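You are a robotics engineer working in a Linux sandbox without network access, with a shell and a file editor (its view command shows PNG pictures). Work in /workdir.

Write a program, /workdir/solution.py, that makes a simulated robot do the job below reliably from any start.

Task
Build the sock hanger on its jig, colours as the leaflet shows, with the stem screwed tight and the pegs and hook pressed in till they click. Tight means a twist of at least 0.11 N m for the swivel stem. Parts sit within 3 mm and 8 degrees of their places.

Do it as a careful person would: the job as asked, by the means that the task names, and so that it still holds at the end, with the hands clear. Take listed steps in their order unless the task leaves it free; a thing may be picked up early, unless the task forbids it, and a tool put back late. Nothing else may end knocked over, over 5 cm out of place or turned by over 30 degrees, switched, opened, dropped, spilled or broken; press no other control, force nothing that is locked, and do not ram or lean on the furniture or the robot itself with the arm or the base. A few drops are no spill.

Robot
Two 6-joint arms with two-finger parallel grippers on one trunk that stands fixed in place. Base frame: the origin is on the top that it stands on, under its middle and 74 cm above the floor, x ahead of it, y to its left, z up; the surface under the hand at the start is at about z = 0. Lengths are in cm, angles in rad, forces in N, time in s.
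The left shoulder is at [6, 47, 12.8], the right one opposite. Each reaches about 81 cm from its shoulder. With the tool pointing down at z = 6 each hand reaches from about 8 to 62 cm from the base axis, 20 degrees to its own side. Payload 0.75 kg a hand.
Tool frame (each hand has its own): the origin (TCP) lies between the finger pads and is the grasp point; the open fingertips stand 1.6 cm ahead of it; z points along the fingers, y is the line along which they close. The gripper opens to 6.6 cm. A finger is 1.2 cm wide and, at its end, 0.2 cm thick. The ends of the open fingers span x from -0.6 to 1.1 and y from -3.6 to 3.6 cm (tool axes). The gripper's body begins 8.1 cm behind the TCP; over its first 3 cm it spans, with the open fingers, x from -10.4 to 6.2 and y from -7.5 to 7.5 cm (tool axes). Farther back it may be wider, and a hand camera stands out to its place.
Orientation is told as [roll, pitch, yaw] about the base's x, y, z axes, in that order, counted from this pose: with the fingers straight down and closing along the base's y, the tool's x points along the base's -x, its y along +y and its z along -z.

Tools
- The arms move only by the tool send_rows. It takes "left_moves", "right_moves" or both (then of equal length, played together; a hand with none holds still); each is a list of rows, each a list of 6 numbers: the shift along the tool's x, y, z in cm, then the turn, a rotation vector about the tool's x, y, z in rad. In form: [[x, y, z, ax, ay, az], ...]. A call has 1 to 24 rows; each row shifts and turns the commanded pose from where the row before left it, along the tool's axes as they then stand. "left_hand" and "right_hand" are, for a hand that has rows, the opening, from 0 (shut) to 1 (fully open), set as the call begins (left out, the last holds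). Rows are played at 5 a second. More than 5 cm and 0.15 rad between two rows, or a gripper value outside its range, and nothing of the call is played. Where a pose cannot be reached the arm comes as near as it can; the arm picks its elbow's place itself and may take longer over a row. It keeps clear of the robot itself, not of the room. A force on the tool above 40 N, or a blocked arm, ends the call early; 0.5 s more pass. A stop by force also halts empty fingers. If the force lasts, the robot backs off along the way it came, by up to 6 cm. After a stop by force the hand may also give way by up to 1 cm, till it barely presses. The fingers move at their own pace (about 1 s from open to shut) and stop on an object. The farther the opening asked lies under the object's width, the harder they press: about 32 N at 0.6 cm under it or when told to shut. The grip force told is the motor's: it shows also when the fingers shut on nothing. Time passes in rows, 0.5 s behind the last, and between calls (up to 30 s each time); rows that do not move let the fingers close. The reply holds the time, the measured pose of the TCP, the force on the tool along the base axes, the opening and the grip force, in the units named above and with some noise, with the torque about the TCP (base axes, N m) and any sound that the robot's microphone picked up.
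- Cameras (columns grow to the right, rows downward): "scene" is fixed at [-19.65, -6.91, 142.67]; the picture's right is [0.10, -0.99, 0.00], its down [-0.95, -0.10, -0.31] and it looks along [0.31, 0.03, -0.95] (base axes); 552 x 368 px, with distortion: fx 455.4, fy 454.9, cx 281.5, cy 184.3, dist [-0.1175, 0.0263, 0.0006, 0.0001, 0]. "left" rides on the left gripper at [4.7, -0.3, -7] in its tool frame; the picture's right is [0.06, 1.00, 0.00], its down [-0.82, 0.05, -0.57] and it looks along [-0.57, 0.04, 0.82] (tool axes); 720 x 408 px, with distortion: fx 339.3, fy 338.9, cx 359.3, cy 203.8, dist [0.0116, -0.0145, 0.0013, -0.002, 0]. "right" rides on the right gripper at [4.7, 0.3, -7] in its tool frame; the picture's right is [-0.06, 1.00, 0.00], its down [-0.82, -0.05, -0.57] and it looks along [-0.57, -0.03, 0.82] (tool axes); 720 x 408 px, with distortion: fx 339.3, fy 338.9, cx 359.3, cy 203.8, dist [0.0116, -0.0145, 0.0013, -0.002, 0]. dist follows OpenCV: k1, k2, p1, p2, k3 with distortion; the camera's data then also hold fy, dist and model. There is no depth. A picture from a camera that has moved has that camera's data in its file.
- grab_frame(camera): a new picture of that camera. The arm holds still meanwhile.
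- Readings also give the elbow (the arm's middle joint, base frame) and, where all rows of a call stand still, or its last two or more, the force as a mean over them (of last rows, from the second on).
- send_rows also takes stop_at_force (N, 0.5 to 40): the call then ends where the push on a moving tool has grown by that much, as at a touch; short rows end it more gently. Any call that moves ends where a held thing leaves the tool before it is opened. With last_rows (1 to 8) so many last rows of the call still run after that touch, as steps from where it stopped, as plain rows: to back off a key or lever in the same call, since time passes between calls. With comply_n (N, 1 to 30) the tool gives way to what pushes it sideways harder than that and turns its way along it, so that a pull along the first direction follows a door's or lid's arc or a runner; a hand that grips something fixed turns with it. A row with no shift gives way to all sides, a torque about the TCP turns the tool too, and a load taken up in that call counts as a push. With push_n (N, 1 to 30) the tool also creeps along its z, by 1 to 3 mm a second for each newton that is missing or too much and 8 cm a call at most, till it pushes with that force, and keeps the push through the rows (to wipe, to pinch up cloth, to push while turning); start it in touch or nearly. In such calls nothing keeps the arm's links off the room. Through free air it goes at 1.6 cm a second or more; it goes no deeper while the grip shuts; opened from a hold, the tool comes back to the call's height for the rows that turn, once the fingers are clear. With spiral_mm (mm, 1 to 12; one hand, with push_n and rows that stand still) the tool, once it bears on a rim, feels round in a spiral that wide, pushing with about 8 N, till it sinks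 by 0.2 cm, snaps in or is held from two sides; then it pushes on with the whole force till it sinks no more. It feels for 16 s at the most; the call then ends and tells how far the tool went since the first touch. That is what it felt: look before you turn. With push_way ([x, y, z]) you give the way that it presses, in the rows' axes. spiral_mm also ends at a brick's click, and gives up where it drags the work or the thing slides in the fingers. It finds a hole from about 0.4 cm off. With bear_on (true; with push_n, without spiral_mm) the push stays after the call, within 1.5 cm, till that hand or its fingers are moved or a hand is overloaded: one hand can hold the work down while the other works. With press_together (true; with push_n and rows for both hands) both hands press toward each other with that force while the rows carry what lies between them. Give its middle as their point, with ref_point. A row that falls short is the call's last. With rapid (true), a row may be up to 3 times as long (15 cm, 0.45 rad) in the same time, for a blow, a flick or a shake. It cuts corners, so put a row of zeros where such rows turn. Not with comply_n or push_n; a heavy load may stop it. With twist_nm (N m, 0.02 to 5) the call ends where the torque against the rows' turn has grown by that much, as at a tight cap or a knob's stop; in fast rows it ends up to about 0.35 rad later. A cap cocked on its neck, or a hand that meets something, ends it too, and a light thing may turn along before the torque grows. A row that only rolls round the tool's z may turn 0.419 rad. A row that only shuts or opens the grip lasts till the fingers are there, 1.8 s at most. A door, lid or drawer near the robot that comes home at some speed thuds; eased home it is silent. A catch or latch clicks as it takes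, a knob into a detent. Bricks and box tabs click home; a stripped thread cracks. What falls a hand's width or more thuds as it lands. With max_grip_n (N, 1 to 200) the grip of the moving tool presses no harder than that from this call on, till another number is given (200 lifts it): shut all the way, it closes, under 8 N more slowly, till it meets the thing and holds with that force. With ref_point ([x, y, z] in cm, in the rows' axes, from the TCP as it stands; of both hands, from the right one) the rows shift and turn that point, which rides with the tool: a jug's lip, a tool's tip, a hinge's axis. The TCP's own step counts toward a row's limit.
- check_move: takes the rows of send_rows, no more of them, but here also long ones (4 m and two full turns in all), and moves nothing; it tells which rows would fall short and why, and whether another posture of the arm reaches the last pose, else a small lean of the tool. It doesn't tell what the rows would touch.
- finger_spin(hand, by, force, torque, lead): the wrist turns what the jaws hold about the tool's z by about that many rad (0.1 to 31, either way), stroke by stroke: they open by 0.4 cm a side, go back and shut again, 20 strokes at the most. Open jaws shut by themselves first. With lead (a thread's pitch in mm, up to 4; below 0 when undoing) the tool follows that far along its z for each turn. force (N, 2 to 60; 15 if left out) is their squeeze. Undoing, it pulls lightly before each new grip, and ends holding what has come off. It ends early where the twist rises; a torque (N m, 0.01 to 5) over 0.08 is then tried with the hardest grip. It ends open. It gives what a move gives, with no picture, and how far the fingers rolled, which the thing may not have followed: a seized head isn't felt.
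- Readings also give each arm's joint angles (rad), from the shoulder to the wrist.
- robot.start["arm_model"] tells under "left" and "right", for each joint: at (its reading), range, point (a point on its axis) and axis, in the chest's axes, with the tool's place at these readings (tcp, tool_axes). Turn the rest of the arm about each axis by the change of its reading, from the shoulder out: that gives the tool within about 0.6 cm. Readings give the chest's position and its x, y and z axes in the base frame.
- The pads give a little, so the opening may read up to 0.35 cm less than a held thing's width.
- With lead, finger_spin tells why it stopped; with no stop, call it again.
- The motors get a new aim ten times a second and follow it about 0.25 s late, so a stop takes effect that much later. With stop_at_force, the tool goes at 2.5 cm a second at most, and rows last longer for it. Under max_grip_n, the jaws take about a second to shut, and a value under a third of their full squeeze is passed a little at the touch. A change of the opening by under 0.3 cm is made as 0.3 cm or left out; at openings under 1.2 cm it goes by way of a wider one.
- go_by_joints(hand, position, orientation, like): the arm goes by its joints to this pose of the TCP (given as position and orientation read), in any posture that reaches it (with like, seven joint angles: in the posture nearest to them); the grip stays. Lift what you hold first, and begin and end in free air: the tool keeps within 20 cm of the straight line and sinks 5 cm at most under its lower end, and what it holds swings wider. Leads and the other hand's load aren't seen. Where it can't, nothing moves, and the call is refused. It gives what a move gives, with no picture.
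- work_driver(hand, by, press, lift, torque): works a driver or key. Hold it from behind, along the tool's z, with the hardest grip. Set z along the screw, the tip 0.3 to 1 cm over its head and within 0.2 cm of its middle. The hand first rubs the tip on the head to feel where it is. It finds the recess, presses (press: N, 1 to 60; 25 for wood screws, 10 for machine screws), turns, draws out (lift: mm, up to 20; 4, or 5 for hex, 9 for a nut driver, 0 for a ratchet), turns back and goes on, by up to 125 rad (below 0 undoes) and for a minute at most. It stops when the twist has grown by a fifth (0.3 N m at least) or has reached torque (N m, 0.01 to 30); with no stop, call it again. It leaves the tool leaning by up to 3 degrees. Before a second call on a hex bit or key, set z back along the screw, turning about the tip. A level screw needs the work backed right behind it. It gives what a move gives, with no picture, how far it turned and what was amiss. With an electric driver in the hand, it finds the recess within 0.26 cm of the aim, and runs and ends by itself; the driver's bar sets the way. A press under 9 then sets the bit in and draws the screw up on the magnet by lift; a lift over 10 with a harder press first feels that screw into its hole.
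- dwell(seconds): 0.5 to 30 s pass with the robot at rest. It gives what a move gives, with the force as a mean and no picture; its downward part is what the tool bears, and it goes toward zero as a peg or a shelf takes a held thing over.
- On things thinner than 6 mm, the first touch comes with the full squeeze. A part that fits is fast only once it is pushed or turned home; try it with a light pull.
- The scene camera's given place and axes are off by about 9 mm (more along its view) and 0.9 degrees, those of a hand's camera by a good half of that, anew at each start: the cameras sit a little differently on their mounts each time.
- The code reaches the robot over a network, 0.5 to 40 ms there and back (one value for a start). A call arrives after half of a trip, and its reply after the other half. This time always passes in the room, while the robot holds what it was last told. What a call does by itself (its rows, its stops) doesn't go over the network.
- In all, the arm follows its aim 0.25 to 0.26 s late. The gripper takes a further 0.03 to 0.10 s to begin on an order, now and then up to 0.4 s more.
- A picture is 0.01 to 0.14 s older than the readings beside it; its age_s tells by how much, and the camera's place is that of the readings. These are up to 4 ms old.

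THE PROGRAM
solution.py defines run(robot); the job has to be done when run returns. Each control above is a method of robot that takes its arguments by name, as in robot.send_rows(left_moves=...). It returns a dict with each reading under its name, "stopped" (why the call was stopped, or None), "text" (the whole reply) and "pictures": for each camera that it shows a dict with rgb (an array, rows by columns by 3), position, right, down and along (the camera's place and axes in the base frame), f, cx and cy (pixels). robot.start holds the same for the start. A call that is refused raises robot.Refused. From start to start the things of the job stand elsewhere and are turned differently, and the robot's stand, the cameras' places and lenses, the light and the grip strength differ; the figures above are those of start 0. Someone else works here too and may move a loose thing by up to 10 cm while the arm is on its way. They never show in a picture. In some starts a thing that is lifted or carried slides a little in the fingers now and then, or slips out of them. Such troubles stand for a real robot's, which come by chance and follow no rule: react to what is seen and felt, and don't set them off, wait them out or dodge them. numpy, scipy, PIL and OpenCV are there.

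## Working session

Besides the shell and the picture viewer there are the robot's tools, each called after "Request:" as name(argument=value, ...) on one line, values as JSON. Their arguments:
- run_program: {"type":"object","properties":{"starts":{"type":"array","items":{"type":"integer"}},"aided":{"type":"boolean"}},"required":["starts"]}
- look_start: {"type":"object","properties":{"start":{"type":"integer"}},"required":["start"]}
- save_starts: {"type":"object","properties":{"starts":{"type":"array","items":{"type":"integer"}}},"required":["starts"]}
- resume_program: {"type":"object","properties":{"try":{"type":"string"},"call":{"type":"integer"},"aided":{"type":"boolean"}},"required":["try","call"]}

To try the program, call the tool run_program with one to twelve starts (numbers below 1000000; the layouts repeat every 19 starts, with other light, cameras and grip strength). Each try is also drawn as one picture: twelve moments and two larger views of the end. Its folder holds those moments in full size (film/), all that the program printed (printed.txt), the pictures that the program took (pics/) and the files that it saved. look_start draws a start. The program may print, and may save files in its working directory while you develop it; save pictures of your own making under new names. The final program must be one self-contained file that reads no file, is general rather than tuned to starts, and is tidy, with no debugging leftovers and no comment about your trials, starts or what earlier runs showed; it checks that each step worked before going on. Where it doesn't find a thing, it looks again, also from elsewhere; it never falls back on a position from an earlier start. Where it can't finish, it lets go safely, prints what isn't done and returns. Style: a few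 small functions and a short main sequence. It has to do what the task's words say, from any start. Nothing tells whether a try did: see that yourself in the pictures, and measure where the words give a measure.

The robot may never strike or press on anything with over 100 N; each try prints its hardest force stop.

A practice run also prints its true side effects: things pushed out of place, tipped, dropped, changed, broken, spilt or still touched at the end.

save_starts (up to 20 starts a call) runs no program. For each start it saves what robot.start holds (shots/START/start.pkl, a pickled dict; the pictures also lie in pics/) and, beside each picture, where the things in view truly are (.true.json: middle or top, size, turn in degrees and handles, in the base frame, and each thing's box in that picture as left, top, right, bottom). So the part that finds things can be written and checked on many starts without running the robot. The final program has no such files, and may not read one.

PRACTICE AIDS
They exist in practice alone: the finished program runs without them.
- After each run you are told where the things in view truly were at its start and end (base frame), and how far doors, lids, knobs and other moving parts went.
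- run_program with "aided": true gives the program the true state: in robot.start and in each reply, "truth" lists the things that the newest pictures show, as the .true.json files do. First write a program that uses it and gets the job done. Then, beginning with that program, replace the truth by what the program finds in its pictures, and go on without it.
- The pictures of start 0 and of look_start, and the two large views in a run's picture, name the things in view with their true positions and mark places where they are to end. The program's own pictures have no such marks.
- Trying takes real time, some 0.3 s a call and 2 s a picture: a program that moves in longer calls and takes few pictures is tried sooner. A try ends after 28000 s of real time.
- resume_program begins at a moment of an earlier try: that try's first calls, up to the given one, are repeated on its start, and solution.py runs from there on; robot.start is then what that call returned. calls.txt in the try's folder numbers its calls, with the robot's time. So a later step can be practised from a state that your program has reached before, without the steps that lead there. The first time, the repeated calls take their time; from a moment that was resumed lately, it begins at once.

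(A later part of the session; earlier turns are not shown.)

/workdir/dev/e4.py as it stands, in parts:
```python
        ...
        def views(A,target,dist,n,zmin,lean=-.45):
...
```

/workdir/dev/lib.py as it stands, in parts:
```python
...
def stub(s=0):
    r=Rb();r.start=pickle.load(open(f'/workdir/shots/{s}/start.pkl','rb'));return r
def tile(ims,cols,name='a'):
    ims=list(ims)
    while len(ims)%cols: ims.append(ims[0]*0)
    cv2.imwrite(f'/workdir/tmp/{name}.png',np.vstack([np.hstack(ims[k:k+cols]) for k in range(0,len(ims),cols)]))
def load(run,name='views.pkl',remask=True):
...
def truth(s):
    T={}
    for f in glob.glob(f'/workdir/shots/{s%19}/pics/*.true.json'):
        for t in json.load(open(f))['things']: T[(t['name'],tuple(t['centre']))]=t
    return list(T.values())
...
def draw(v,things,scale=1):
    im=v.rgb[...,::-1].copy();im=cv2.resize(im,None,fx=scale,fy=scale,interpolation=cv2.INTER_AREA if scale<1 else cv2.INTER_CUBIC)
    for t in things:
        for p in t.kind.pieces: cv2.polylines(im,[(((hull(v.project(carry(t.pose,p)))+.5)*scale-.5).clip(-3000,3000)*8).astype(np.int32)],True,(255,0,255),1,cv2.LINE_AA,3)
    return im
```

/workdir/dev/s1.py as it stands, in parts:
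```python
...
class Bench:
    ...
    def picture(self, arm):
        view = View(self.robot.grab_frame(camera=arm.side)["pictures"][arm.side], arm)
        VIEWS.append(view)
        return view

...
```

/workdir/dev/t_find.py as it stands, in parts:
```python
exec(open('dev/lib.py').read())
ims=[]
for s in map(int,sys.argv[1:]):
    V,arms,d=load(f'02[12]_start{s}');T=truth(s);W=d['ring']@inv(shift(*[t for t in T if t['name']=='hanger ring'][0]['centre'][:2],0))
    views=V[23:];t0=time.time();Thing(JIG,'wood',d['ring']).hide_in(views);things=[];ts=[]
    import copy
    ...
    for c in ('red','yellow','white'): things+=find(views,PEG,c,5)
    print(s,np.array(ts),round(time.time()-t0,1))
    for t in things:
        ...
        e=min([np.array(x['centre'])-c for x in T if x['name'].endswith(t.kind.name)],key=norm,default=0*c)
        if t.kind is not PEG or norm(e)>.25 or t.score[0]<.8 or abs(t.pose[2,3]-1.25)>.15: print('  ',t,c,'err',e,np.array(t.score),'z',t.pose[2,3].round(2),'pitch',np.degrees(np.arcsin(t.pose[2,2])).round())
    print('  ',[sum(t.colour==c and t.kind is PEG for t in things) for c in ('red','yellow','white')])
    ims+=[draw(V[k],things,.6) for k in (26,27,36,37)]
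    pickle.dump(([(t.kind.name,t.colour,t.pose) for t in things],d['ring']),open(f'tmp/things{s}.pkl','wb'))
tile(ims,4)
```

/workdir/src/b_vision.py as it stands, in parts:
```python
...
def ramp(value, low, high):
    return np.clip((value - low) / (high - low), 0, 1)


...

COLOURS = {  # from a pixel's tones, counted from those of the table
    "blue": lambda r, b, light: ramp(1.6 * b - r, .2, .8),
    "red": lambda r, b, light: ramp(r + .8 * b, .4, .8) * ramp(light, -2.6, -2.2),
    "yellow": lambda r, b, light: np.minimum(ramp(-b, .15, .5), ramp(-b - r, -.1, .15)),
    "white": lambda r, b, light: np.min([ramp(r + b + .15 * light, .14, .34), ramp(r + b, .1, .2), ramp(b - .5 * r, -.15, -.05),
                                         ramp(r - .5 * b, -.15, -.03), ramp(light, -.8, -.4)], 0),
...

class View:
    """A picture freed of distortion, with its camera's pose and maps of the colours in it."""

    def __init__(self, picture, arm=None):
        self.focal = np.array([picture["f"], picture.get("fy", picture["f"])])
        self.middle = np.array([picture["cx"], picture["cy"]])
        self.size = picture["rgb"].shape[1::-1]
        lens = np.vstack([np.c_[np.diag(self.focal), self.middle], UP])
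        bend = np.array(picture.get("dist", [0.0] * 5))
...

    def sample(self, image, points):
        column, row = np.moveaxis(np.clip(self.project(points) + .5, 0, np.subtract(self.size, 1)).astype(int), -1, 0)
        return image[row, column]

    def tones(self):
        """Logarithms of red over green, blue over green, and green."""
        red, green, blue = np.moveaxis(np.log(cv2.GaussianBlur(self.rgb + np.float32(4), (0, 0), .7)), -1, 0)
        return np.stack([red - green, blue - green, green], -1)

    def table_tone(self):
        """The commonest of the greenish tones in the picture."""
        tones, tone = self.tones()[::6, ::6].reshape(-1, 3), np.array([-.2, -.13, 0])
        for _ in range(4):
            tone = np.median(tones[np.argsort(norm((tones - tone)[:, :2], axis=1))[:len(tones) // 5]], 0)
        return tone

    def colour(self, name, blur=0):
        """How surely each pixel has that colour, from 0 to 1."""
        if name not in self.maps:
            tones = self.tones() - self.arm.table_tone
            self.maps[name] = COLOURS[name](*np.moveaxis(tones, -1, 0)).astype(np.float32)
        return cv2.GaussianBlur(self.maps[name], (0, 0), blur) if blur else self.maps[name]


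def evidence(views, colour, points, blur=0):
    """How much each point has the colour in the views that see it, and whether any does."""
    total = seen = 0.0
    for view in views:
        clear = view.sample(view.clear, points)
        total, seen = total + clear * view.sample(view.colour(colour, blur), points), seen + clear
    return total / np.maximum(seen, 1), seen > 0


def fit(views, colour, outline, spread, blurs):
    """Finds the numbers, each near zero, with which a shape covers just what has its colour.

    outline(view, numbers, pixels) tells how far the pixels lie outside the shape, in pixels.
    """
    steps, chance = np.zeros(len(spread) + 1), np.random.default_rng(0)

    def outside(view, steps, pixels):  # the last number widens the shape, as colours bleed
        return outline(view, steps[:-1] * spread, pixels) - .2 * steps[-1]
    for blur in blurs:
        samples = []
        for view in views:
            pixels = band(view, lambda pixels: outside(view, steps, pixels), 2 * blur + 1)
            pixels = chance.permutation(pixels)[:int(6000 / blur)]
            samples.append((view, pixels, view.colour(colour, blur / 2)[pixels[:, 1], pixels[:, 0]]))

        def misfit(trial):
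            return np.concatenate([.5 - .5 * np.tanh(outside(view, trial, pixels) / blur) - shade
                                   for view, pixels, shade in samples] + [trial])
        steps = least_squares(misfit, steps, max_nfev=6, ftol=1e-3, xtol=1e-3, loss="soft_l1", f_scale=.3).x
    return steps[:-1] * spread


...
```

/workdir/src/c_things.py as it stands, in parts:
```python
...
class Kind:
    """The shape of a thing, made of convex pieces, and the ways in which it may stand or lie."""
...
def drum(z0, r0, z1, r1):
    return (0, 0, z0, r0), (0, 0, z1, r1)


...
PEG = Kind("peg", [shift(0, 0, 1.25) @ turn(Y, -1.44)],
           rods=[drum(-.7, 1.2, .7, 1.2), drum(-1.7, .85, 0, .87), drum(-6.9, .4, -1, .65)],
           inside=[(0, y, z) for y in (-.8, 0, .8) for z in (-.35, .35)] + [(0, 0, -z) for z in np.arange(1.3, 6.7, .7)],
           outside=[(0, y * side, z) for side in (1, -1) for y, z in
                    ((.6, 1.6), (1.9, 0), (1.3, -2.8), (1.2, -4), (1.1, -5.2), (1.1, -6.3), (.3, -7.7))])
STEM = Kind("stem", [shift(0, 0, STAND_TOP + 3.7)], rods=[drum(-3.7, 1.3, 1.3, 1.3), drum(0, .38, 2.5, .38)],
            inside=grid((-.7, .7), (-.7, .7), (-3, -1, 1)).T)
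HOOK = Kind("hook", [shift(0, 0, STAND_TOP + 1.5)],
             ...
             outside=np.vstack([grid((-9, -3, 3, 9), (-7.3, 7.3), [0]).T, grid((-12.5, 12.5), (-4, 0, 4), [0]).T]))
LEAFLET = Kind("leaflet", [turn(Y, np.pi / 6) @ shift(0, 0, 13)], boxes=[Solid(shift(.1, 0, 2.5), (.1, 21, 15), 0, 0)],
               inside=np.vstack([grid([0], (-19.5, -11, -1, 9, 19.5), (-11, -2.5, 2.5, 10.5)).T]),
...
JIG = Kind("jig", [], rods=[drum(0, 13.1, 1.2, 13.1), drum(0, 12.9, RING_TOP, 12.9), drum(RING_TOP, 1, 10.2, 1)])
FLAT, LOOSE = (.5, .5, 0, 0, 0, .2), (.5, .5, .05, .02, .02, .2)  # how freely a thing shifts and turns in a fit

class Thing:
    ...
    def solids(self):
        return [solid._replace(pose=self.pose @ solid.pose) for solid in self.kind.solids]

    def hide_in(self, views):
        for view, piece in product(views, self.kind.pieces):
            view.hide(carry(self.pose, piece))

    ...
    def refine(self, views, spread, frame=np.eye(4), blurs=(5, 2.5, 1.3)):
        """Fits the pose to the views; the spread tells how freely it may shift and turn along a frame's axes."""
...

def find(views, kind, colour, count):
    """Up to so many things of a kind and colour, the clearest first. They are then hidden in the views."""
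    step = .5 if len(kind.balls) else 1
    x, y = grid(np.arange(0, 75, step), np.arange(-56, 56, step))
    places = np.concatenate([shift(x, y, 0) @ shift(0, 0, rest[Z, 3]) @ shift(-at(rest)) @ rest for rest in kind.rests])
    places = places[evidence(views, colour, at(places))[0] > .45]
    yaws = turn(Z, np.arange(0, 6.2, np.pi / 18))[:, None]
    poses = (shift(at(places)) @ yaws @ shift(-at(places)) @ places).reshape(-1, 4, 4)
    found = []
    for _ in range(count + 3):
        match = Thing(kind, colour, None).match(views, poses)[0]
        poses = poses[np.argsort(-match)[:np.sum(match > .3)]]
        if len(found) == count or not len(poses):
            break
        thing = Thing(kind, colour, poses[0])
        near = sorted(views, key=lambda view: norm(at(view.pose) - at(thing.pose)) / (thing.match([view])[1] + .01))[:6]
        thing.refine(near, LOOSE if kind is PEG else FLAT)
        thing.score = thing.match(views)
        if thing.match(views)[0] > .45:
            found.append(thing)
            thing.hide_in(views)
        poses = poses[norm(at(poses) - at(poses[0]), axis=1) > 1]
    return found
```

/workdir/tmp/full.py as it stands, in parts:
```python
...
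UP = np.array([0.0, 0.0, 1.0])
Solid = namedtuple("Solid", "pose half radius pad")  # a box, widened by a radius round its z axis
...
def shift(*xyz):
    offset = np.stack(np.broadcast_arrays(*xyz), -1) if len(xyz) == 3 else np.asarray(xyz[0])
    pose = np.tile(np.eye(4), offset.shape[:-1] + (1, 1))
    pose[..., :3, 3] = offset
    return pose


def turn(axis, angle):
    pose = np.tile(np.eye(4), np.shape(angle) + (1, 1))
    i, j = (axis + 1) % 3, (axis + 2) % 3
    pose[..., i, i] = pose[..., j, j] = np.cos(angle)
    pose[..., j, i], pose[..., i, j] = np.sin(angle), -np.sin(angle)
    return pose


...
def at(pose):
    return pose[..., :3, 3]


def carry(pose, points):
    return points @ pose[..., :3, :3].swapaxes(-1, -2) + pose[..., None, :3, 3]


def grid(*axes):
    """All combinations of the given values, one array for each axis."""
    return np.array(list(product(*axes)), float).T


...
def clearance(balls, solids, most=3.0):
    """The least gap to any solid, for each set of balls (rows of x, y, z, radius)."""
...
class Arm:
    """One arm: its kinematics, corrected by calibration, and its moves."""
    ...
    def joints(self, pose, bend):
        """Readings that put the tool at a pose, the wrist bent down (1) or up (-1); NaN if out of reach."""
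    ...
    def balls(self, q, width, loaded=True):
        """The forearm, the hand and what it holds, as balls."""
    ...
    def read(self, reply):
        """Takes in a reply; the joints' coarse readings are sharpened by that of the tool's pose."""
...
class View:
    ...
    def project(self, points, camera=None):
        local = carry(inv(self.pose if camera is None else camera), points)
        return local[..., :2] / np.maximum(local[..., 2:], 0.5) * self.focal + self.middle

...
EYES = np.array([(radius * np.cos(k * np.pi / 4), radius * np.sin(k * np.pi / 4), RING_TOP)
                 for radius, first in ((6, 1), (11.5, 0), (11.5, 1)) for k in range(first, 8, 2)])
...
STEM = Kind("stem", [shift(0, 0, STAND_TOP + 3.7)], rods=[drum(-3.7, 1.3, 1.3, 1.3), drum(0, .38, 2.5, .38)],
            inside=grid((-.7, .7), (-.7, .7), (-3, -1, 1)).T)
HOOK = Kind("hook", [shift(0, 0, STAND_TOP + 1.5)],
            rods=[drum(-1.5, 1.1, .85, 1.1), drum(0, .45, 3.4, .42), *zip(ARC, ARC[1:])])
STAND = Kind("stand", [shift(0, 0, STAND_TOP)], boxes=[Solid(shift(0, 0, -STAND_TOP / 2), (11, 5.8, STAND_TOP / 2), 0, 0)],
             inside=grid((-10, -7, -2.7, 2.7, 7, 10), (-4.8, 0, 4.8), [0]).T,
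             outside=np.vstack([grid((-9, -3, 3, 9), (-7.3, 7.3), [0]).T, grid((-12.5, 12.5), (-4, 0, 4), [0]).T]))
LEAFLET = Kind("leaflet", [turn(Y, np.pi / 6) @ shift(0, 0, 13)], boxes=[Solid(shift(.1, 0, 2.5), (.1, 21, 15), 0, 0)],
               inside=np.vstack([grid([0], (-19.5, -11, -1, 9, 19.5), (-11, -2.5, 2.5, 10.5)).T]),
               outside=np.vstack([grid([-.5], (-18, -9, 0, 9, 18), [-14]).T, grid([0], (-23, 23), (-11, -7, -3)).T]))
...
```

```bash
cd /workdir; python - <<'E'
s=open('src/b_vision.py').read()
a=s.index('    def sample(self');b=s.index('def fit(')
s=s[:a]+'''    def tones(self):
        """Logarithms of red over green, blue over green, and green."""
        red, green, blue = cv2.split(np.log(cv2.GaussianBlur(self.rgb + np.float32(4), (0, 0), .7)))
        return red - green, blue - green, green

    def table_tone(self):
        """The commonest of the greenish tones in the picture."""
        tones, tone = np.dstack(self.tones())[::6, ::6].reshape(-1, 3), np.array([-.2, -.13, 0])
        for _ in range(4):
            tone = np.median(tones[np.argsort(norm((tones - tone)[:, :2], axis=1))[:len(tones) // 5]], 0)
        return tone

    def colour(self, name, blur=0):
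        """How surely each pixel has that colour, from 0 to 255."""
        if name not in self.maps:
            tones = [tone - table for tone, table in zip(self.tones(), self.arm.table_tone)]
            self.maps[name] = (255 * COLOURS[name](*tones)).astype(np.uint8)
        return cv2.GaussianBlur(self.maps[name], (0, 0), blur) if blur else self.maps[name]

    def index(self, points):
        """Where the points show in the flattened picture; those beyond it fall on its rim."""
        lens = np.vstack([np.c_[np.diag(self.focal), self.middle + .5], UP]) @ inv(self.pose)[:3]
        column, row, depth = (lens[:, :3] @ points.reshape(-1, 3).T + lens[:, 3:]).astype(np.float32)
        column, row = ((along / np.maximum(depth, 1e-3)).clip(0, size - 1).astype(np.int32)
                       for along, size in zip((column, row), self.size))
        return (row * self.size[0] + column).reshape(points.shape[:-1])


def evidence(views, colour, points, blur=0):
    """How much each point has the colour, from 0 to 1, in the views that see it; and whether any does."""
    total, seen = np.zeros((2,) + points.shape[:-1], np.uint16)
    for view in views:
        index = view.index(points)
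        total += np.take(view.colour(colour, blur) * view.clear, index)
        seen += np.take(view.clear, index)
    return total / np.maximum(seen, 1) / 255, seen > 0


'''+s[b:]
s=s.replace("view.colour(colour, blur / 2)[pixels[:, 1], pixels[:, 0]]))","view.colour(colour, blur / 2)[pixels[:, 1], pixels[:, 0]] / 255))")
open('src/b_vision.py','w').write(s)
s=open('src/c_things.py').read()
s=s.replace("inside=grid((-.7, .7), (-.7, .7), (-3, -1, 1)).T)","inside=grid((-.7, .7), (-.7, .7), (-3, -1, 1)).T, outside=grid((-2.5, 2.5), (-2.5, 2.5), (-1, 1)).T)")
s=s.replace("boxes=[Solid(shift(.1, 0, 2.5), (.1, 21, 15), 0, 0)],","""
               boxes=[Solid(shift(.1, 0, 2.5), (.1, 21, 15), 0, 0),
                      Solid(shift(0, 0, -13) @ turn(Y, -np.pi / 6) @ shift(10, 0, .1), (9.6, 21, .1), 0, 0)],""")
a=s.index('def find(')
s=s[:a]+'''def find(views, kind, colour, count):
    """Up to so many things of a kind and colour, the clearest first. They are then hidden in the views."""
    step = .5 if len(kind.balls) else 1.5
    x, y = grid(np.arange(3, 75, step), np.arange(-56, 56, step))
    rests = np.repeat([shift(0, 0, rest[Z, 3]) @ shift(-at(rest)) @ rest for rest in kind.rests], len(x), 0)
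    places = np.tile(shift(x, y, 0), (len(kind.rests), 1, 1))
    likely = evidence(views, colour, at(places) + at(rests))[0] > .45
    poses = (places[likely] @ turn(Z, np.arange(0, 6.2, np.pi / 18))[:, None] @ rests[likely]).reshape(-1, 4, 4)
    found = []
    for _ in range(count + 3):
        match = Thing(kind, colour, None).match(views, poses)[0]
        poses = poses[np.argsort(-match)[:min(np.sum(match > .3), 3000)]]
        if len(found) == count or not len(poses):
            break
        thing = Thing(kind, colour, poses[0])
        thing.lay(sorted(views, key=lambda view: norm(at(view.pose) - at(poses[0])) / (thing.match([view])[1] + .01))[:6])
        thing.score = thing.match(views)
        if thing.match(views)[0] > .45:
            found.append(thing)
            thing.hide_in(views)
        poses = poses[norm(at(poses) - at(poses[0]), axis=1) > 1]
    return found
'''
s=s.replace('''

def find(''','''
    def lay(self, views):
        """Fits the pose to the views, and lifts a peg off its rest only if it clearly lies on something else."""
        self.refine(views, FLAT)
        if self.kind is PEG:
            flat = self.pose
            self.refine(views, LOOSE, blurs=(2.5, 1.3))
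            if (carry(self.pose, PEG.inside) - carry(flat, PEG.inside))[:, Z].max() < .75:
                self.pose = flat


def find(''')
open('src/c_things.py','w').write(s)
E
sed -i 's/or t.score\[0\]<.8 or abs(t.pose\[2,3\]-1.25)>.15/or t.score[0]<.7 or abs(t.pose[2,3]-1.25)>.01/; s/if t.kind is not PEG or norm(e)>.25/if t.kind is LEAFLET or norm(e)>.3/; s/abs(t.pose\[2,3\]-1.25)>.01/(t.kind is PEG and abs(t.pose[2,3]-1.25)>.01)/;s/np.arcsin(t.pose\[2,2\])/np.arcsin(t.pose[2,2].clip(-1,1))/' dev/t_find.py
export OMP_NUM_THREADS=1 OPENBLAS_NUM_THREADS=1; time python dev/t_find.py 0 1 2 3 4 5 6 7 8 9 10 11
```

```text
0 [1.32 1.76 2.18] 9.1
   black stem [ 7.97 48.06 10.5 ] err [ 30.73 -20.06  -0.  ] [0.54 0.83] z 11.1 pitch 90.0
   wood stand [30.53 27.76  4.3 ] err [ -1.03 -54.76  -0.  ] [0.85 1.  ] z 7.4 pitch 90.0
   white leaflet [59.1  -8.36 11.26] err [ 0. -0.  0.] [0.82 0.85] z 11.26 pitch 60.0
   [4, 4, 4]
1 [1.23 1.66 2.01] 8.3
   black stem [ 4.21  2.94 10.5 ] err [27.99 18.66 -0.  ] [0.59 1.  ] z 11.1 pitch 90.0
   white leaflet [66.81  1.61 11.26] err [0. 0. 0.] [0.71 0.75] z 11.26 pitch 60.0
   red peg [31.41 27.81  0.85] err [-14.41  -0.21   0.15] [0.64 0.64] z 1.25 pitch 7.0
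   yellow peg [11.74 20.96  0.85] err [-0.14 -0.06 -0.05] [0.69 0.86] z 1.25 pitch 7.0
   white peg [ 17.8  -15.97   0.85] err [ 0.2  -0.33 -0.05] [0.89 1.  ] z 1.25 pitch 7.0
   [4, 4, 4]
2 [1.47 1.84 2.16] 7.3
   black stem [  8.14 -50.13  10.5 ] err [ 0. -0.  0.] [0.54 0.83] z 11.1 pitch 90.0
   white leaflet [68.92  9.77 11.26] err [0. 0. 0.] [0.74 0.8 ] z 11.26 pitch 60.0
   [4, 4, 4]
3 [1.26 1.69 2.03] 9.2
   black stem [72.99 -3.45 10.5 ] err [-30.19  35.45  -0.  ] [0.46 1.  ] z 11.1 pitch 90.0
   wood stand [34.47 32.05  4.3 ] err [  2.53 -58.35  -0.  ] [0.83 1.  ] z 7.4 pitch 90.0
   wood stand [ 37.09 -26.36   4.3 ] err [-0.09  0.06  0.  ] [0.67 0.94] z 7.4 pitch 90.0
   white leaflet [64.61 17.65 11.26] err [0. 0. 0.] [0.69 0.75] z 11.26 pitch 60.0
   yellow peg [48.62 32.28  0.85] err [-0.22 -0.08 -0.05] [0.46 0.57] z 1.25 pitch 7.0
   [4, 4, 4]
4 [1.37 1.79 2.16] 9.5
   black stem [  8.63 -49.03  10.5 ] err [40.07 84.53 -0.  ] [0.65 1.  ] z 11.1 pitch 90.0
   wood stand [40.79 32.97  4.3 ] err [ -6.29 -54.97  -0.  ] [0.76 1.  ] z 7.4 pitch 90.0
   white leaflet [66.3  -5.9  11.26] err [ 0. -0.  0.] [0.75 0.75] z 11.26 pitch 60.0
   red peg [56.75 32.85  0.85] err [-0.25 -0.45 -0.05] [0.71 1.  ] z 1.25 pitch 7.0
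   white peg [37.64 43.69  1.84] err [ 0.26 -0.29 -1.04] [1. 1.] z 2.26 pitch 8.0
   white peg [34.18 22.82  1.85] err [ 0.32 -0.12 -1.05] [0.97 1.  ] z 1.97 pitch 2.0
   [3, 4, 4]
5 [1.6  2.03 2.4 ] 9.1
   black stem [41.57 23.04 10.5 ] err [-0.17  0.16 -0.  ] [0.65 1.  ] z 11.1 pitch 90.0
   wood stand [33.23 24.89  4.3 ] err [  1.27 -56.89  -0.  ] [0.69 0.94] z 7.4 pitch 90.0
   white leaflet [ 67.09 -12.76  11.26] err [ 0. -0.  0.] [0.67 0.75] z 11.26 pitch 60.0
   [4, 4, 4]
6 [1.26 1.71 2.12] 9.5
   black stem [41.49 25.23 10.5 ] err [-0.39  0.07 -0.  ] [0.6 1. ] z 11.1 pitch 90.0
   wood stand [32.94 23.99  4.3 ] err [ -1.84 -49.49  -0.  ] [0.6  0.94] z 7.4 pitch 90.0
   white leaflet [54.4   9.8  11.26] err [0. 0. 0.] [0.71 0.8 ] z 11.26 pitch 60.0
   [4, 4, 4]
7 [1.64 2.21 2.72] 10.7
   wood stand [ 33.94 -25.41   4.3 ] err [-0.04  0.11 -0.  ] [0.67 0.89] z 7.4 pitch 90.0
   white leaflet [60.1   0.68 11.26] err [0. 0. 0.] [0.85 0.9 ] z 11.26 pitch 60.0
   red peg [ 32.02 -16.66   1.31] err [-0.02  0.06  0.09] [0.52 0.57] z 1.37 pitch 1.0
   yellow peg [22.56 17.82  0.85] err [-0.06 -0.12 -0.05] [0.57 1.  ] z 1.25 pitch 7.0
   yellow peg [16.34 26.47  0.85] err [ 6.16 -8.77 -0.05] [0.56 0.86] z 1.25 pitch 7.0
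   white peg [24.61 35.87  1.56] err [ 0.19 -0.07 -0.76] [0.98 1.  ] z 1.77 pitch 4.0
   [4, 4, 4]
8 [1.11 1.53 1.89] 9.9
   black stem [ 5.94 52.14 10.5 ] err [ 36.86 -20.14  -0.  ] [0.68 0.92] z 11.1 pitch 90.0
   wood stand [34.5  32.07  4.3 ] err [ 11.1  -49.27  -0.  ] [0.75 1.  ] z 7.4 pitch 90.0
   wood stand [ 45.65 -17.18   4.3 ] err [-0.05 -0.02 -0.  ] [0.65 0.89] z 7.4 pitch 90.0
   white leaflet [66.23  6.18 11.26] err [0. 0. 0.] [0.73 0.8 ] z 11.26 pitch 60.0
   yellow peg [51.25 -5.1   0.85] err [-0.55  0.6   0.05] [0.57 1.  ] z 1.25 pitch 7.0
   yellow peg [54.53 -7.79  0.85] err [-0.43  0.39  0.15] [0.45 0.79] z 1.25 pitch 7.0
   white peg [26.96 24.41  1.62] err [-0.06 -0.21 -0.62] [0.72 0.79] z 1.41 pitch -4.0
   white peg [49.81 32.52  0.85] err [-0.21 -0.22 -0.05] [0.61 0.79] z 1.25 pitch 7.0
   [4, 4, 4]
9 [1.35 1.8  2.16] 9.3
   black stem [ 12.06 -50.    10.5 ] err [29.24 73.4  -0.  ] [0.6 1. ] z 11.1 pitch 90.0
   blue hook [ 43.4  -36.62  12.1 ] err [ 0.3   0.22 -0.  ] [0.93 1.  ] z 8.9 pitch 90.0
   wood stand [33.01 23.42  4.3 ] err [  2.39 -59.12  -0.  ] [0.71 1.  ] z 7.4 pitch 90.0
   wood stand [ 35.1  -35.82   4.3 ] err [ 0.3   0.12 -0.  ] [0.77 0.94] z 7.4 pitch 90.0
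   white leaflet [68.38 -9.21 11.26] err [ 0. -0.  0.] [0.65 0.7 ] z 11.26 pitch 60.0
   yellow peg [ 39.27 -44.4    0.85] err [ 0.33  0.1  -0.05] [0.98 1.  ] z 1.25 pitch 7.0
   yellow peg [ 50.55 -30.76   0.85] err [ 0.25  0.26 -0.05] [0.99 1.  ] z 1.25 pitch 7.0
   yellow peg [23.51 13.4   0.85] err [-0.21 -0.2  -0.05] [0.66 1.  ] z 1.25 pitch 7.0
   white peg [ 24.6  -44.88   0.85] err [ 0.3  -0.02 -0.05] [0.99 1.  ] z 1.25 pitch 7.0
   white peg [37.93 16.65  0.85] err [ 0.07 -0.05  0.15] [0.65 0.71] z 1.25 pitch 7.0
   [4, 4, 4]
10 [1.47 1.95 2.42] 9.2
   black stem [  7.98 -50.67  10.5 ] err [34.92 74.07 -0.  ] [0.46 0.83] z 11.1 pitch 90.0
   wood stand [34.69 24.1   4.3 ] err [ -5.19 -51.1   -0.  ] [0.73 1.  ] z 7.4 pitch 90.0
   white leaflet [62.72 -0.48 11.26] err [ 0. -0.  0.] [0.61 0.75] z 11.26 pitch 60.0
   red peg [ 37.72 -38.28   0.85] err [0.28 0.28 0.05] [1. 1.] z 1.25 pitch 7.0
   red peg [ 11.35 -28.03   0.85] err [ 0.45  0.13 -0.05] [0.97 1.  ] z 1.25 pitch 7.0
   red peg [26.31 18.19  0.85] err [-0.01 -0.09  0.15] [0.67 0.71] z 1.25 pitch 7.0
   yellow peg [ 12.24 -23.05   0.85] err [ 0.26  0.25 -0.05] [0.72 1.  ] z 1.25 pitch 7.0
   white peg [17.33 36.59  0.85] err [ 0.27 -0.19 -0.05] [0.97 1.  ] z 1.25 pitch 7.0
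   white peg [  9.73 -32.43   0.85] err [ 0.87 -0.07 -0.05] [0.98 1.  ] z 1.25 pitch 7.0
   [4, 3, 4]
11 [1.47 1.99 2.46] 11.1
   black stem [  9.1  -46.98  10.5 ] err [30.4  79.18 -0.  ] [0.64 1.  ] z 11.1 pitch 90.0
   white leaflet [57.25  3.97 11.26] err [3.35 0.03 2.04] [0.83 0.85] z 11.26 pitch 60.0
   red peg [ 27.52 -30.21   0.85] err [12.28 -3.79 -0.05] [0.95 1.  ] z 1.25 pitch 7.0
   red peg [ 49.14 -24.46   0.85] err [0.06 0.16 0.05] [0.69 0.71] z 1.25 pitch 7.0
   white peg [28.81 41.55  1.23] err [ 0.19 -0.05 -0.43] [0.99 1.  ] z 1.23 pitch 0.0
   white peg [ 47.31 -28.87   1.54] err [ 0.09 -0.23 -0.64] [1. 1.] z 1.8 pitch 5.0
   [3, 4, 4]
real	1m53.623s
user	1m54.087s
sys	0m1.656s
```

```bash
cd /workdir; cat > dev/t_zoom.py <<'E'
exec(open('dev/lib.py').read())
K={k.name:k for k in (PEG,STEM,HOOK,STAND,LEAFLET)};ims=[]
for arg in sys.argv[1:]:
    s,x,y,z,c=arg.split(',');s=int(s);p=np.array([float(x),float(y),float(z)])
    V,arms,d=load(f'02[12]_start{s}');th=[Thing(K[k],c_,P) for k,c_,P in pickle.load(open(f'tmp/things{s}.pkl','rb'))[0]]
    W=sorted([v for v in V[23:] if v.clear.ravel()[v.index(p[None])][0]],key=lambda v:norm(at(v.pose)-p))[:3]
    W+=[W[-1]]*(3-len(W))
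    for v in W:
        u=v.project(p[None])[0]*1.5
        ims+=[cv2.getRectSubPix(draw(v,th,1.5),(270,230),tuple(u)),cv2.getRectSubPix(cv2.resize(cv2.cvtColor(v.colour(c),cv2.COLOR_GRAY2BGR),None,fx=1.5,fy=1.5),(270,230),tuple(u))]
tile(ims,6)
E
python - <<'E'
exec(open('/workdir/dev/lib.py').read())
for s in (4,10,11):
    th=pickle.load(open(f'/workdir/tmp/things{s}.pkl','rb'))[0];C=np.array([at(P@shift(0,0,-3.1)) for k,c,P in th if k=='peg'])
    print(s,[t['centre'] for t in truth(s) if t['name']=='hanging peg' and norm(C-t['centre'],axis=1).min()>1.5])
E
python dev/t_zoom.py 4,37.9,43.4,1,white 4,39.9,-13.7,1,red 10,43.5,-31.8,1,yellow 11,39.8,-34,1,red 8,52,-6,1,yellow 0,38.7,28,11,black 10,10.6,-32.5,1,white
```

```text
4 [[55.4, 38.1, 0.8]]
10 [[10.5, 27.5, 0.8]]
11 []
```

View /workdir/tmp/a.png

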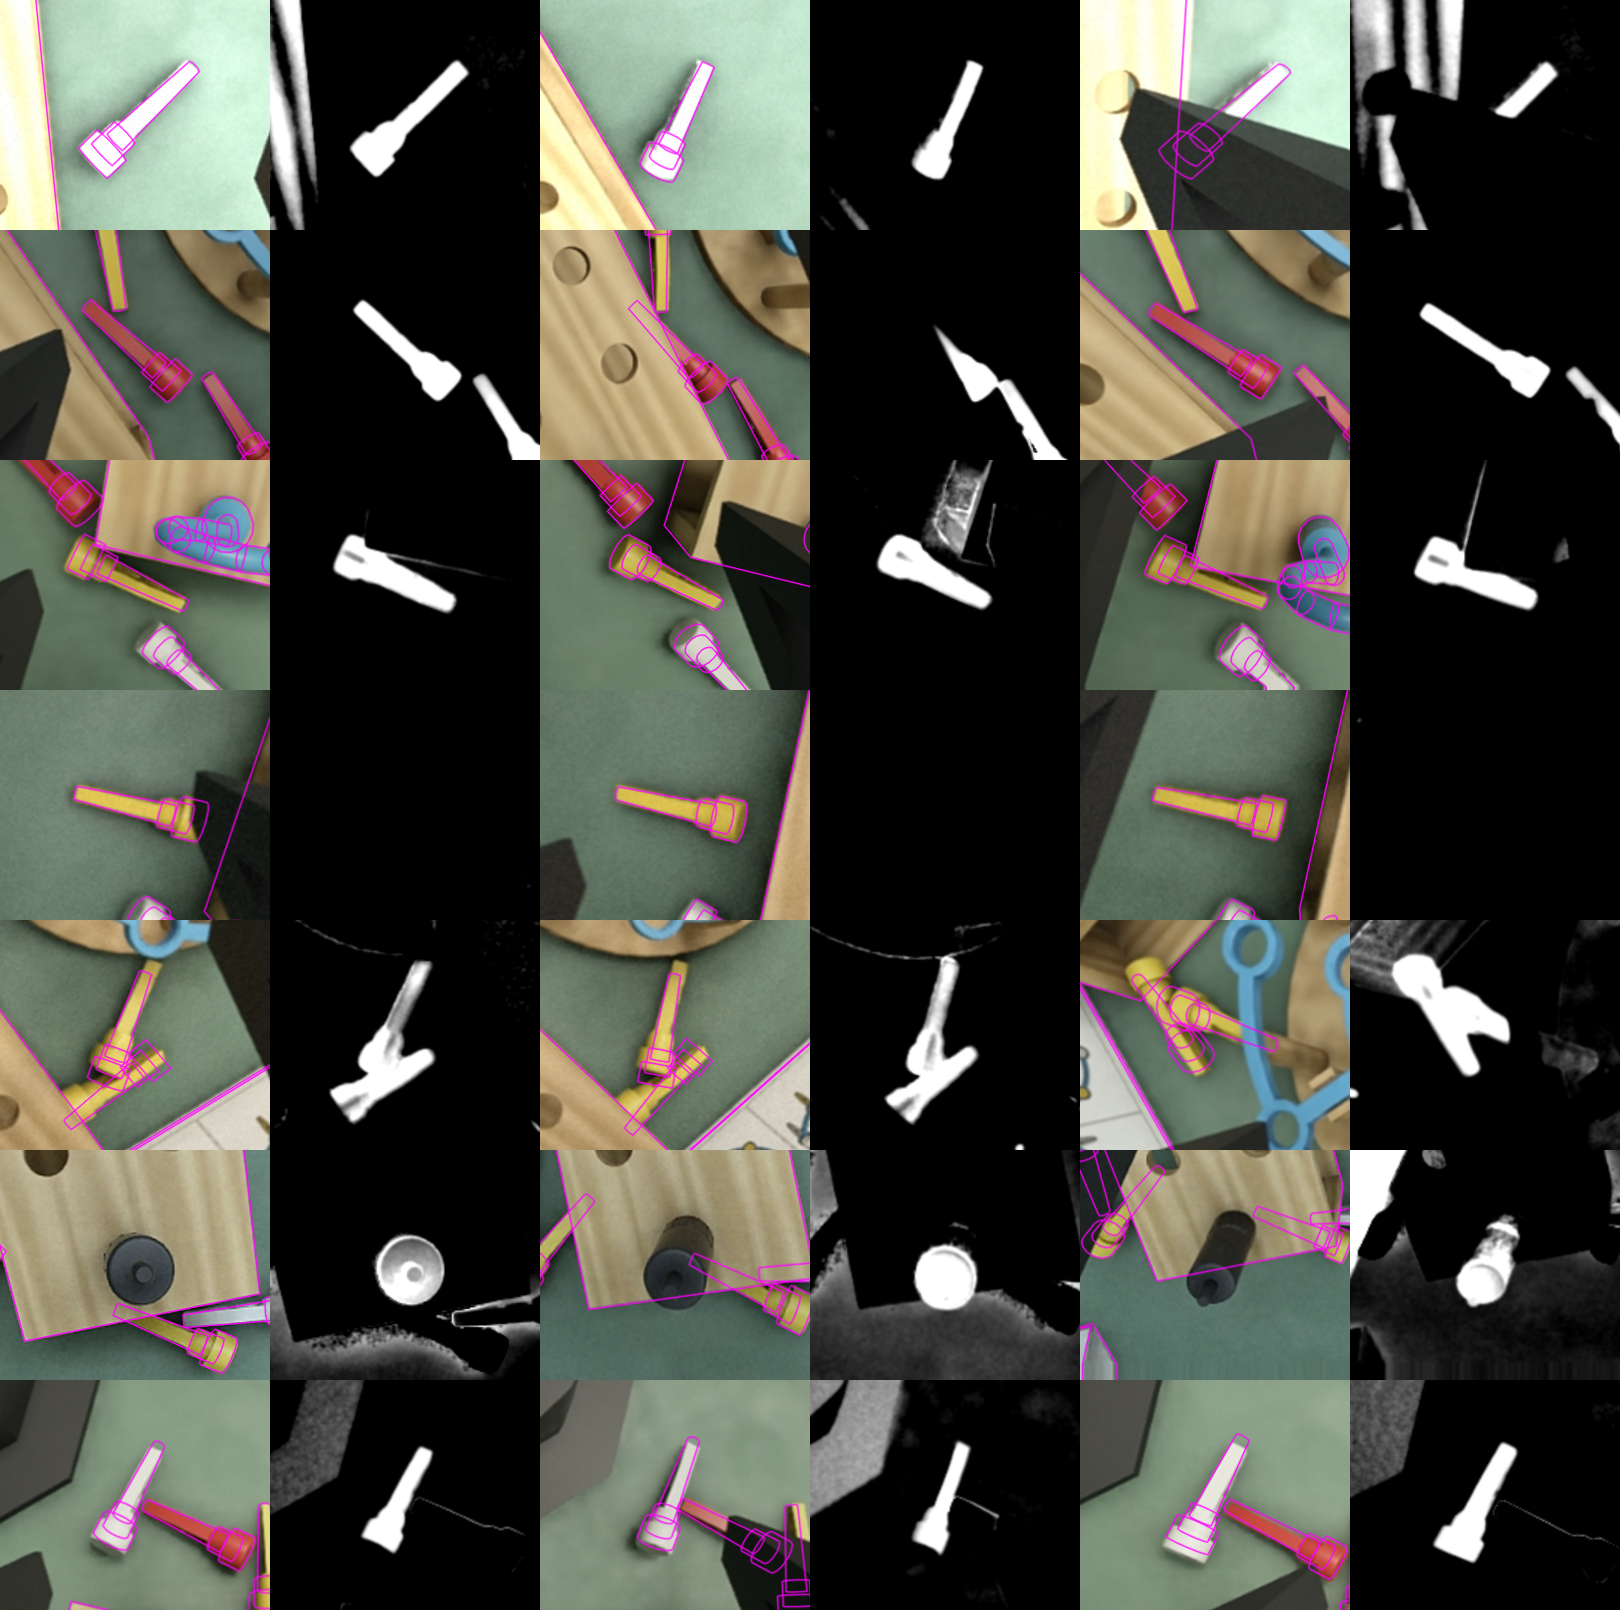

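```bash
cd /workdir; python - <<'E'
s=open('src/b_vision.py').read()
a=s.index('COLOURS = {');b=s.index('class View')
s=s[:a]+'''COLOURS = {  # ramps on a pixel's tones, counted from those of the table; the lowest of them counts
    "blue": lambda r, b, light: [ramp(1.6 * b - r, .2, .8)],
    "red": lambda r, b, light: [ramp(r + .8 * b, .4, .8), ramp(light, -2.6, -2.2)],
    "yellow": lambda r, b, light: [ramp(-b, .12, .42), ramp(-b - r, -.14, .06)],
    "white": lambda r, b, light: [ramp(r + b + .15 * light, .14, .34), ramp(r + b, .1, .2), ramp(b - .5 * r, -.2, -.1),
                                  ramp(r - .5 * b, -.15, -.03), ramp(light, -.8, -.4)],
    "wood": lambda r, b, light: [ramp(r - .6 * b, .06, .2), ramp(r + b, -.35, -.15), ramp(r + b, .75, .55)],
    "black": lambda r, b, light: [ramp(light, .1, -.7), ramp(r, .03, .11), ramp(r, .8, .6)],
}


'''+s[b:]
s=s.replace("(255 * COLOURS[name](*tones)).astype(np.uint8)","(255 * np.min(COLOURS[name](*tones), 0)).astype(np.uint8)")
s=s.replace("tones = [tone - table for tone, table in zip(self.tones(), self.arm.table_tone)]","tones = [tone - np.float32(table) for tone, table in zip(self.tones(), self.arm.table_tone)]")
open('src/b_vision.py','w').write(s)
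s=open('src/c_things.py').read()
s=s.replace("FLAT, LOOSE =","FOOT = Kind(\"foot\", [], rods=[drum(0, 11, 2.5, 11), drum(0, 7, 17, 7)])\nMAST = Kind(\"mast\", [], rods=[drum(0, 6, 8, 6), ((0, 0, 0, 3.5), (-3, 0, 20, 3.5))])\nFLAT, LOOSE =")
s=s.replace("[:, Z].max() < .75:","[:, Z].max() < 1:")
open('src/c_things.py','w').write(s)
s=open('dev/t_find.py').read()
s=s.replace("things=[];","things=[];[Thing(k,'black',shift(*p)).hide_in(views) for k,p in ((FOOT,(6,47,0)),(FOOT,(6,-47,0)),(MAST,(-2,0,0)))];").replace("t.kind is LEAFLET or norm(e)>.3 or t.score[0]<.7","t.kind is STEM or .5<norm(e)<5 and t.kind is not LEAFLET or t.score[0]<.6")
s=s.replace("print(s,np.array(ts),round(time.time()-t0,1))","print(s,round(time.time()-t0,1),[sum(t.colour==c and t.kind is PEG for t in things) for c in ('red','yellow','white')])").replace("    print('  ',[sum(t.colour==c and t.kind is PEG for t in things) for c in ('red','yellow','white')])\n","")
open('dev/t_find.py','w').write(s)
E
export OMP_NUM_THREADS=1 OPENBLAS_NUM_THREADS=1; python dev/t_find.py 0 1 2 3 4 5 > tmp/o1 & python dev/t_find.py 6 7 8 9 10 11 > tmp/o2; wait; cat tmp/o1 tmp/o2
```

```text
0 7.9 [4, 4, 4]
   black stem [38.81 28.08 10.5 ] err [-0.11 -0.08 -0.  ] [0.86 1.  ] z 11.1 pitch 90.0
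1 7.3 [4, 4, 4]
   black stem [32.21 21.64 10.5 ] err [-0.01 -0.04 -0.  ] [0.88 1.  ] z 11.1 pitch 90.0
2 8.0 [4, 4, 4]
   black stem [42.89 32.01 10.5 ] err [0. 0. 0.] [0.86 1.  ] z 11.1 pitch 90.0
3 9.1 [4, 4, 4]
   black stem [42.75 32.   10.5 ] err [ 0.05  0.   -0.  ] [0.88 1.  ] z 11.1 pitch 90.0
   yellow peg [48.51 32.3   0.85] err [-0.11 -0.1  -0.05] [0.5 0.5] z 1.25 pitch 7.0
4 8.4 [3, 4, 4]
   black stem [48.72 35.51 10.5 ] err [-0.02 -0.01 -0.  ] [0.98 1.  ] z 11.1 pitch 90.0
   red peg [56.77 32.85  0.85] err [-0.27 -0.45 -0.05] [0.75 0.79] z 1.25 pitch 7.0
   white peg [37.64 43.69  1.84] err [ 0.26 -0.29 -1.04] [1. 1.] z 2.25 pitch 8.0
   white peg [34.18 22.82  1.85] err [ 0.32 -0.12 -1.05] [0.97 1.  ] z 1.97 pitch 2.0
5 7.1 [4, 4, 4]
   black stem [41.34 23.19 10.5 ] err [ 0.06  0.01 -0.  ] [0.89 1.  ] z 11.1 pitch 90.0
6 8.5 [4, 4, 4]
   black stem [41.1  25.34 10.5 ] err [ 0.   -0.04 -0.  ] [0.84 1.  ] z 11.1 pitch 90.0
   wood stand [32.93 23.99  4.3 ] err [ -1.83 -49.49  -0.  ] [0.55 0.89] z 7.4 pitch 90.0
7 9.9 [4, 4, 4]
   black stem [37.83 27.03 10.5 ] err [-0.03 -0.03 -0.  ] [0.74 1.  ] z 11.1 pitch 90.0
   red peg [ 31.96 -16.2    0.85] err [ 0.04 -0.4   0.55] [0.66 0.71] z 1.25 pitch 7.0
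8 8.2 [4, 4, 4]
   black stem [42.79 32.04 10.5 ] err [ 0.01 -0.04 -0.  ] [0.95 1.  ] z 11.1 pitch 90.0
   yellow peg [51.21 -5.01  0.85] err [-0.51  0.51  0.05] [0.58 1.  ] z 1.25 pitch 7.0
   yellow peg [54.46 -7.96  0.78] err [-0.36  0.56  0.22] [0.47 0.79] z 0.08 pitch -13.0
   white peg [26.96 24.41  1.62] err [-0.06 -0.21 -0.62] [0.72 0.79] z 1.41 pitch -4.0
9 7.3 [4, 4, 4]
   black stem [41.31 23.51 10.5 ] err [-0.01 -0.11 -0.  ] [0.94 1.  ] z 11.1 pitch 90.0
10 7.6 [4, 4, 4]
   black stem [42.89 23.38 10.5 ] err [ 0.01  0.02 -0.  ] [0.94 1.  ] z 11.1 pitch 90.0
   yellow peg [10.99 27.77  0.85] err [-0.49 -0.27 -0.05] [0.61 1.  ] z 1.25 pitch 7.0
   white peg [  9.73 -32.43   0.85] err [ 0.87 -0.07 -0.05] [0.98 1.  ] z 1.25 pitch 7.0
11 7.9 [3, 4, 4]
   black stem [39.42 32.28 10.5 ] err [ 0.08 -0.08 -0.  ] [0.86 1.  ] z 11.1 pitch 90.0
```

```bash
cd /workdir; python - <<'E'
s=open('src/c_things.py').read()
a=s.index('\n    def lay(');b=s.index('\n\ndef find(')
s=s[:a]+s[b:]
s=s.replace("thing.lay(sorted(views, key=lambda view: norm(at(view.pose) - at(poses[0])) / (thing.match([view])[1] + .01))[:6])","""near = sorted(views, key=lambda view: norm(at(view.pose) - at(poses[0])) / (thing.match([view])[1] + .01))
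        thing.refine(near[:4], FLAT)""")
s=s.replace("FLAT, LOOSE = (.5, .5, 0, 0, 0, .2), (.5, .5, .05, .02, .02, .2)","FLAT = (.5, .5, 0, 0, 0, .2)")
open('src/c_things.py','w').write(s)
E
cat > dev/t_ins.py <<'E'
exec(open('dev/lib.py').read())
r=stub(0);arms=[Arm(r,'left'),Arm(r,'right')]
ROOM=[Solid(shift(30,0,-5),(90,90,5),0,0),Solid(shift(-2, 0, 50), (0, 0, 50), 6, 0)]
def hold(t): return shift(.2,0,.9)@turn(Y,np.pi+t)
for ring in ((31,0),(36,5)):
  R=shift(*ring,0)
  S=ROOM+Thing(JIG,'',R).solids()+[s for e in EYES for s in Thing(PEG,'',R@shift(e[0],e[1],9.1)).solids()[:1]]
  for y in (27,-27): S+=Thing(STAND,'',R@shift(-1.5,y,7.4)).solids()+Thing(STEM if y>0 else HOOK,'',R@shift(6.8,y,11.1 if y>0 else 8.9)@turn(Z,1.57)).solids()
  S+=Thing(LEAFLET,'',R@shift(14.7,0,0)@LEAFLET.rests[0]).solids()
  for A in arms:
    for tilt in (50,60,70,80):
      out=[]
      for e in EYES:
        az=np.radians(np.arange(0,360,10));n=0
        for bend in (1,-1):
          tool=R@shift(e+[0,0,6.9-2])@turn(Z,az)@inv(hold(np.radians(tilt)))
          P=np.array([tool,shift(0,0,3.5)@tool,tool@shift(0,0,-4)]);q=A.joints(P,bend)
          ok=(np.abs(q[...,4])>.2).all(0);q=q[:,ok]
          if ok.any(): n+=(clearance(A.balls(q,4.),S).min(0)>.4).sum()
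        out.append(int(n))
      print(ring,A.side,tilt,out)
    out=[]
    for e in EYES:
        az,ti,ro=grid(np.radians(np.arange(0,360,45)),[0,.2,.4],np.radians(np.arange(0,360,45)))
        tool=R@shift(e+[0,0,1.45])@turn(Z,az)@turn(Y,np.pi-ti)@turn(Z,ro)@shift(0,0,-1.6)
        q=A.joints(np.array([tool,shift(0,0,6.5)@tool]),1);ok=(np.abs(q[...,4])>.2).all(0);out.append(float(ti[ok].min()) if ok.any() else None)
    print('  press',out)
E
python dev/t_ins.py
```

```text
(31, 0) left 50 [34, 32, 26, 29, 29, 38, 26, 23, 36, 31, 23, 21]
(31, 0) left 60 [32, 28, 21, 28, 24, 36, 22, 22, 35, 28, 18, 24]
(31, 0) left 70 [31, 26, 20, 25, 13, 31, 19, 8, 28, 28, 14, 16]
(31, 0) left 80 [8, 14, 0, 0, 4, 18, 8, 0, 9, 24, 0, 0]
  press [0.0, 0.0, 0.2, 0.4, 0.4, 0.0, 0.0, None, 0.0, 0.0, 0.2, None]
(31, 0) right 50 [29, 26, 32, 34, 29, 23, 26, 38, 21, 23, 31, 36]
(31, 0) right 60 [28, 21, 28, 32, 24, 22, 22, 32, 24, 18, 28, 35]
(31, 0) right 70 [25, 20, 26, 31, 13, 8, 19, 24, 16, 14, 28, 24]
(31, 0) right 80 [0, 0, 14, 4, 2, 0, 8, 16, 0, 0, 20, 1]
  press [0.4, 0.2, 0.0, 0.0, 0.4, None, 0.0, 0.0, None, 0.2, 0.0, 0.0]
(36, 5) left 50 [35, 36, 34, 31, 32, 38, 29, 25, 35, 39, 34, 25]
(36, 5) left 60 [33, 35, 34, 28, 26, 36, 26, 28, 33, 36, 21, 22]
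(36, 5) left 70 [31, 34, 28, 28, 14, 29, 22, 16, 28, 32, 17, 20]
(36, 5) left 80 [7, 18, 2, 0, 4, 17, 14, 4, 10, 27, 4, 0]
  press [0.0, 0.0, 0.0, 0.2, 0.2, 0.0, 0.0, 0.4, 0.0, 0.0, 0.2, 0.4]
(36, 5) right 50 [21, 28, 34, 32, 19, 10, 25, 35, 9, 21, 37, 30]
(36, 5) right 60 [20, 24, 30, 28, 20, 16, 22, 28, 15, 20, 28, 27]
(36, 5) right 70 [20, 20, 29, 28, 10, 6, 17, 21, 12, 14, 25, 23]
(36, 5) right 80 [0, 0, 15, 0, 0, 0, 11, 16, 0, 2, 18, 1]
  press [None, 0.4, 0.0, 0.2, None, None, 0.2, 0.0, None, None, 0.0, 0.2]
```

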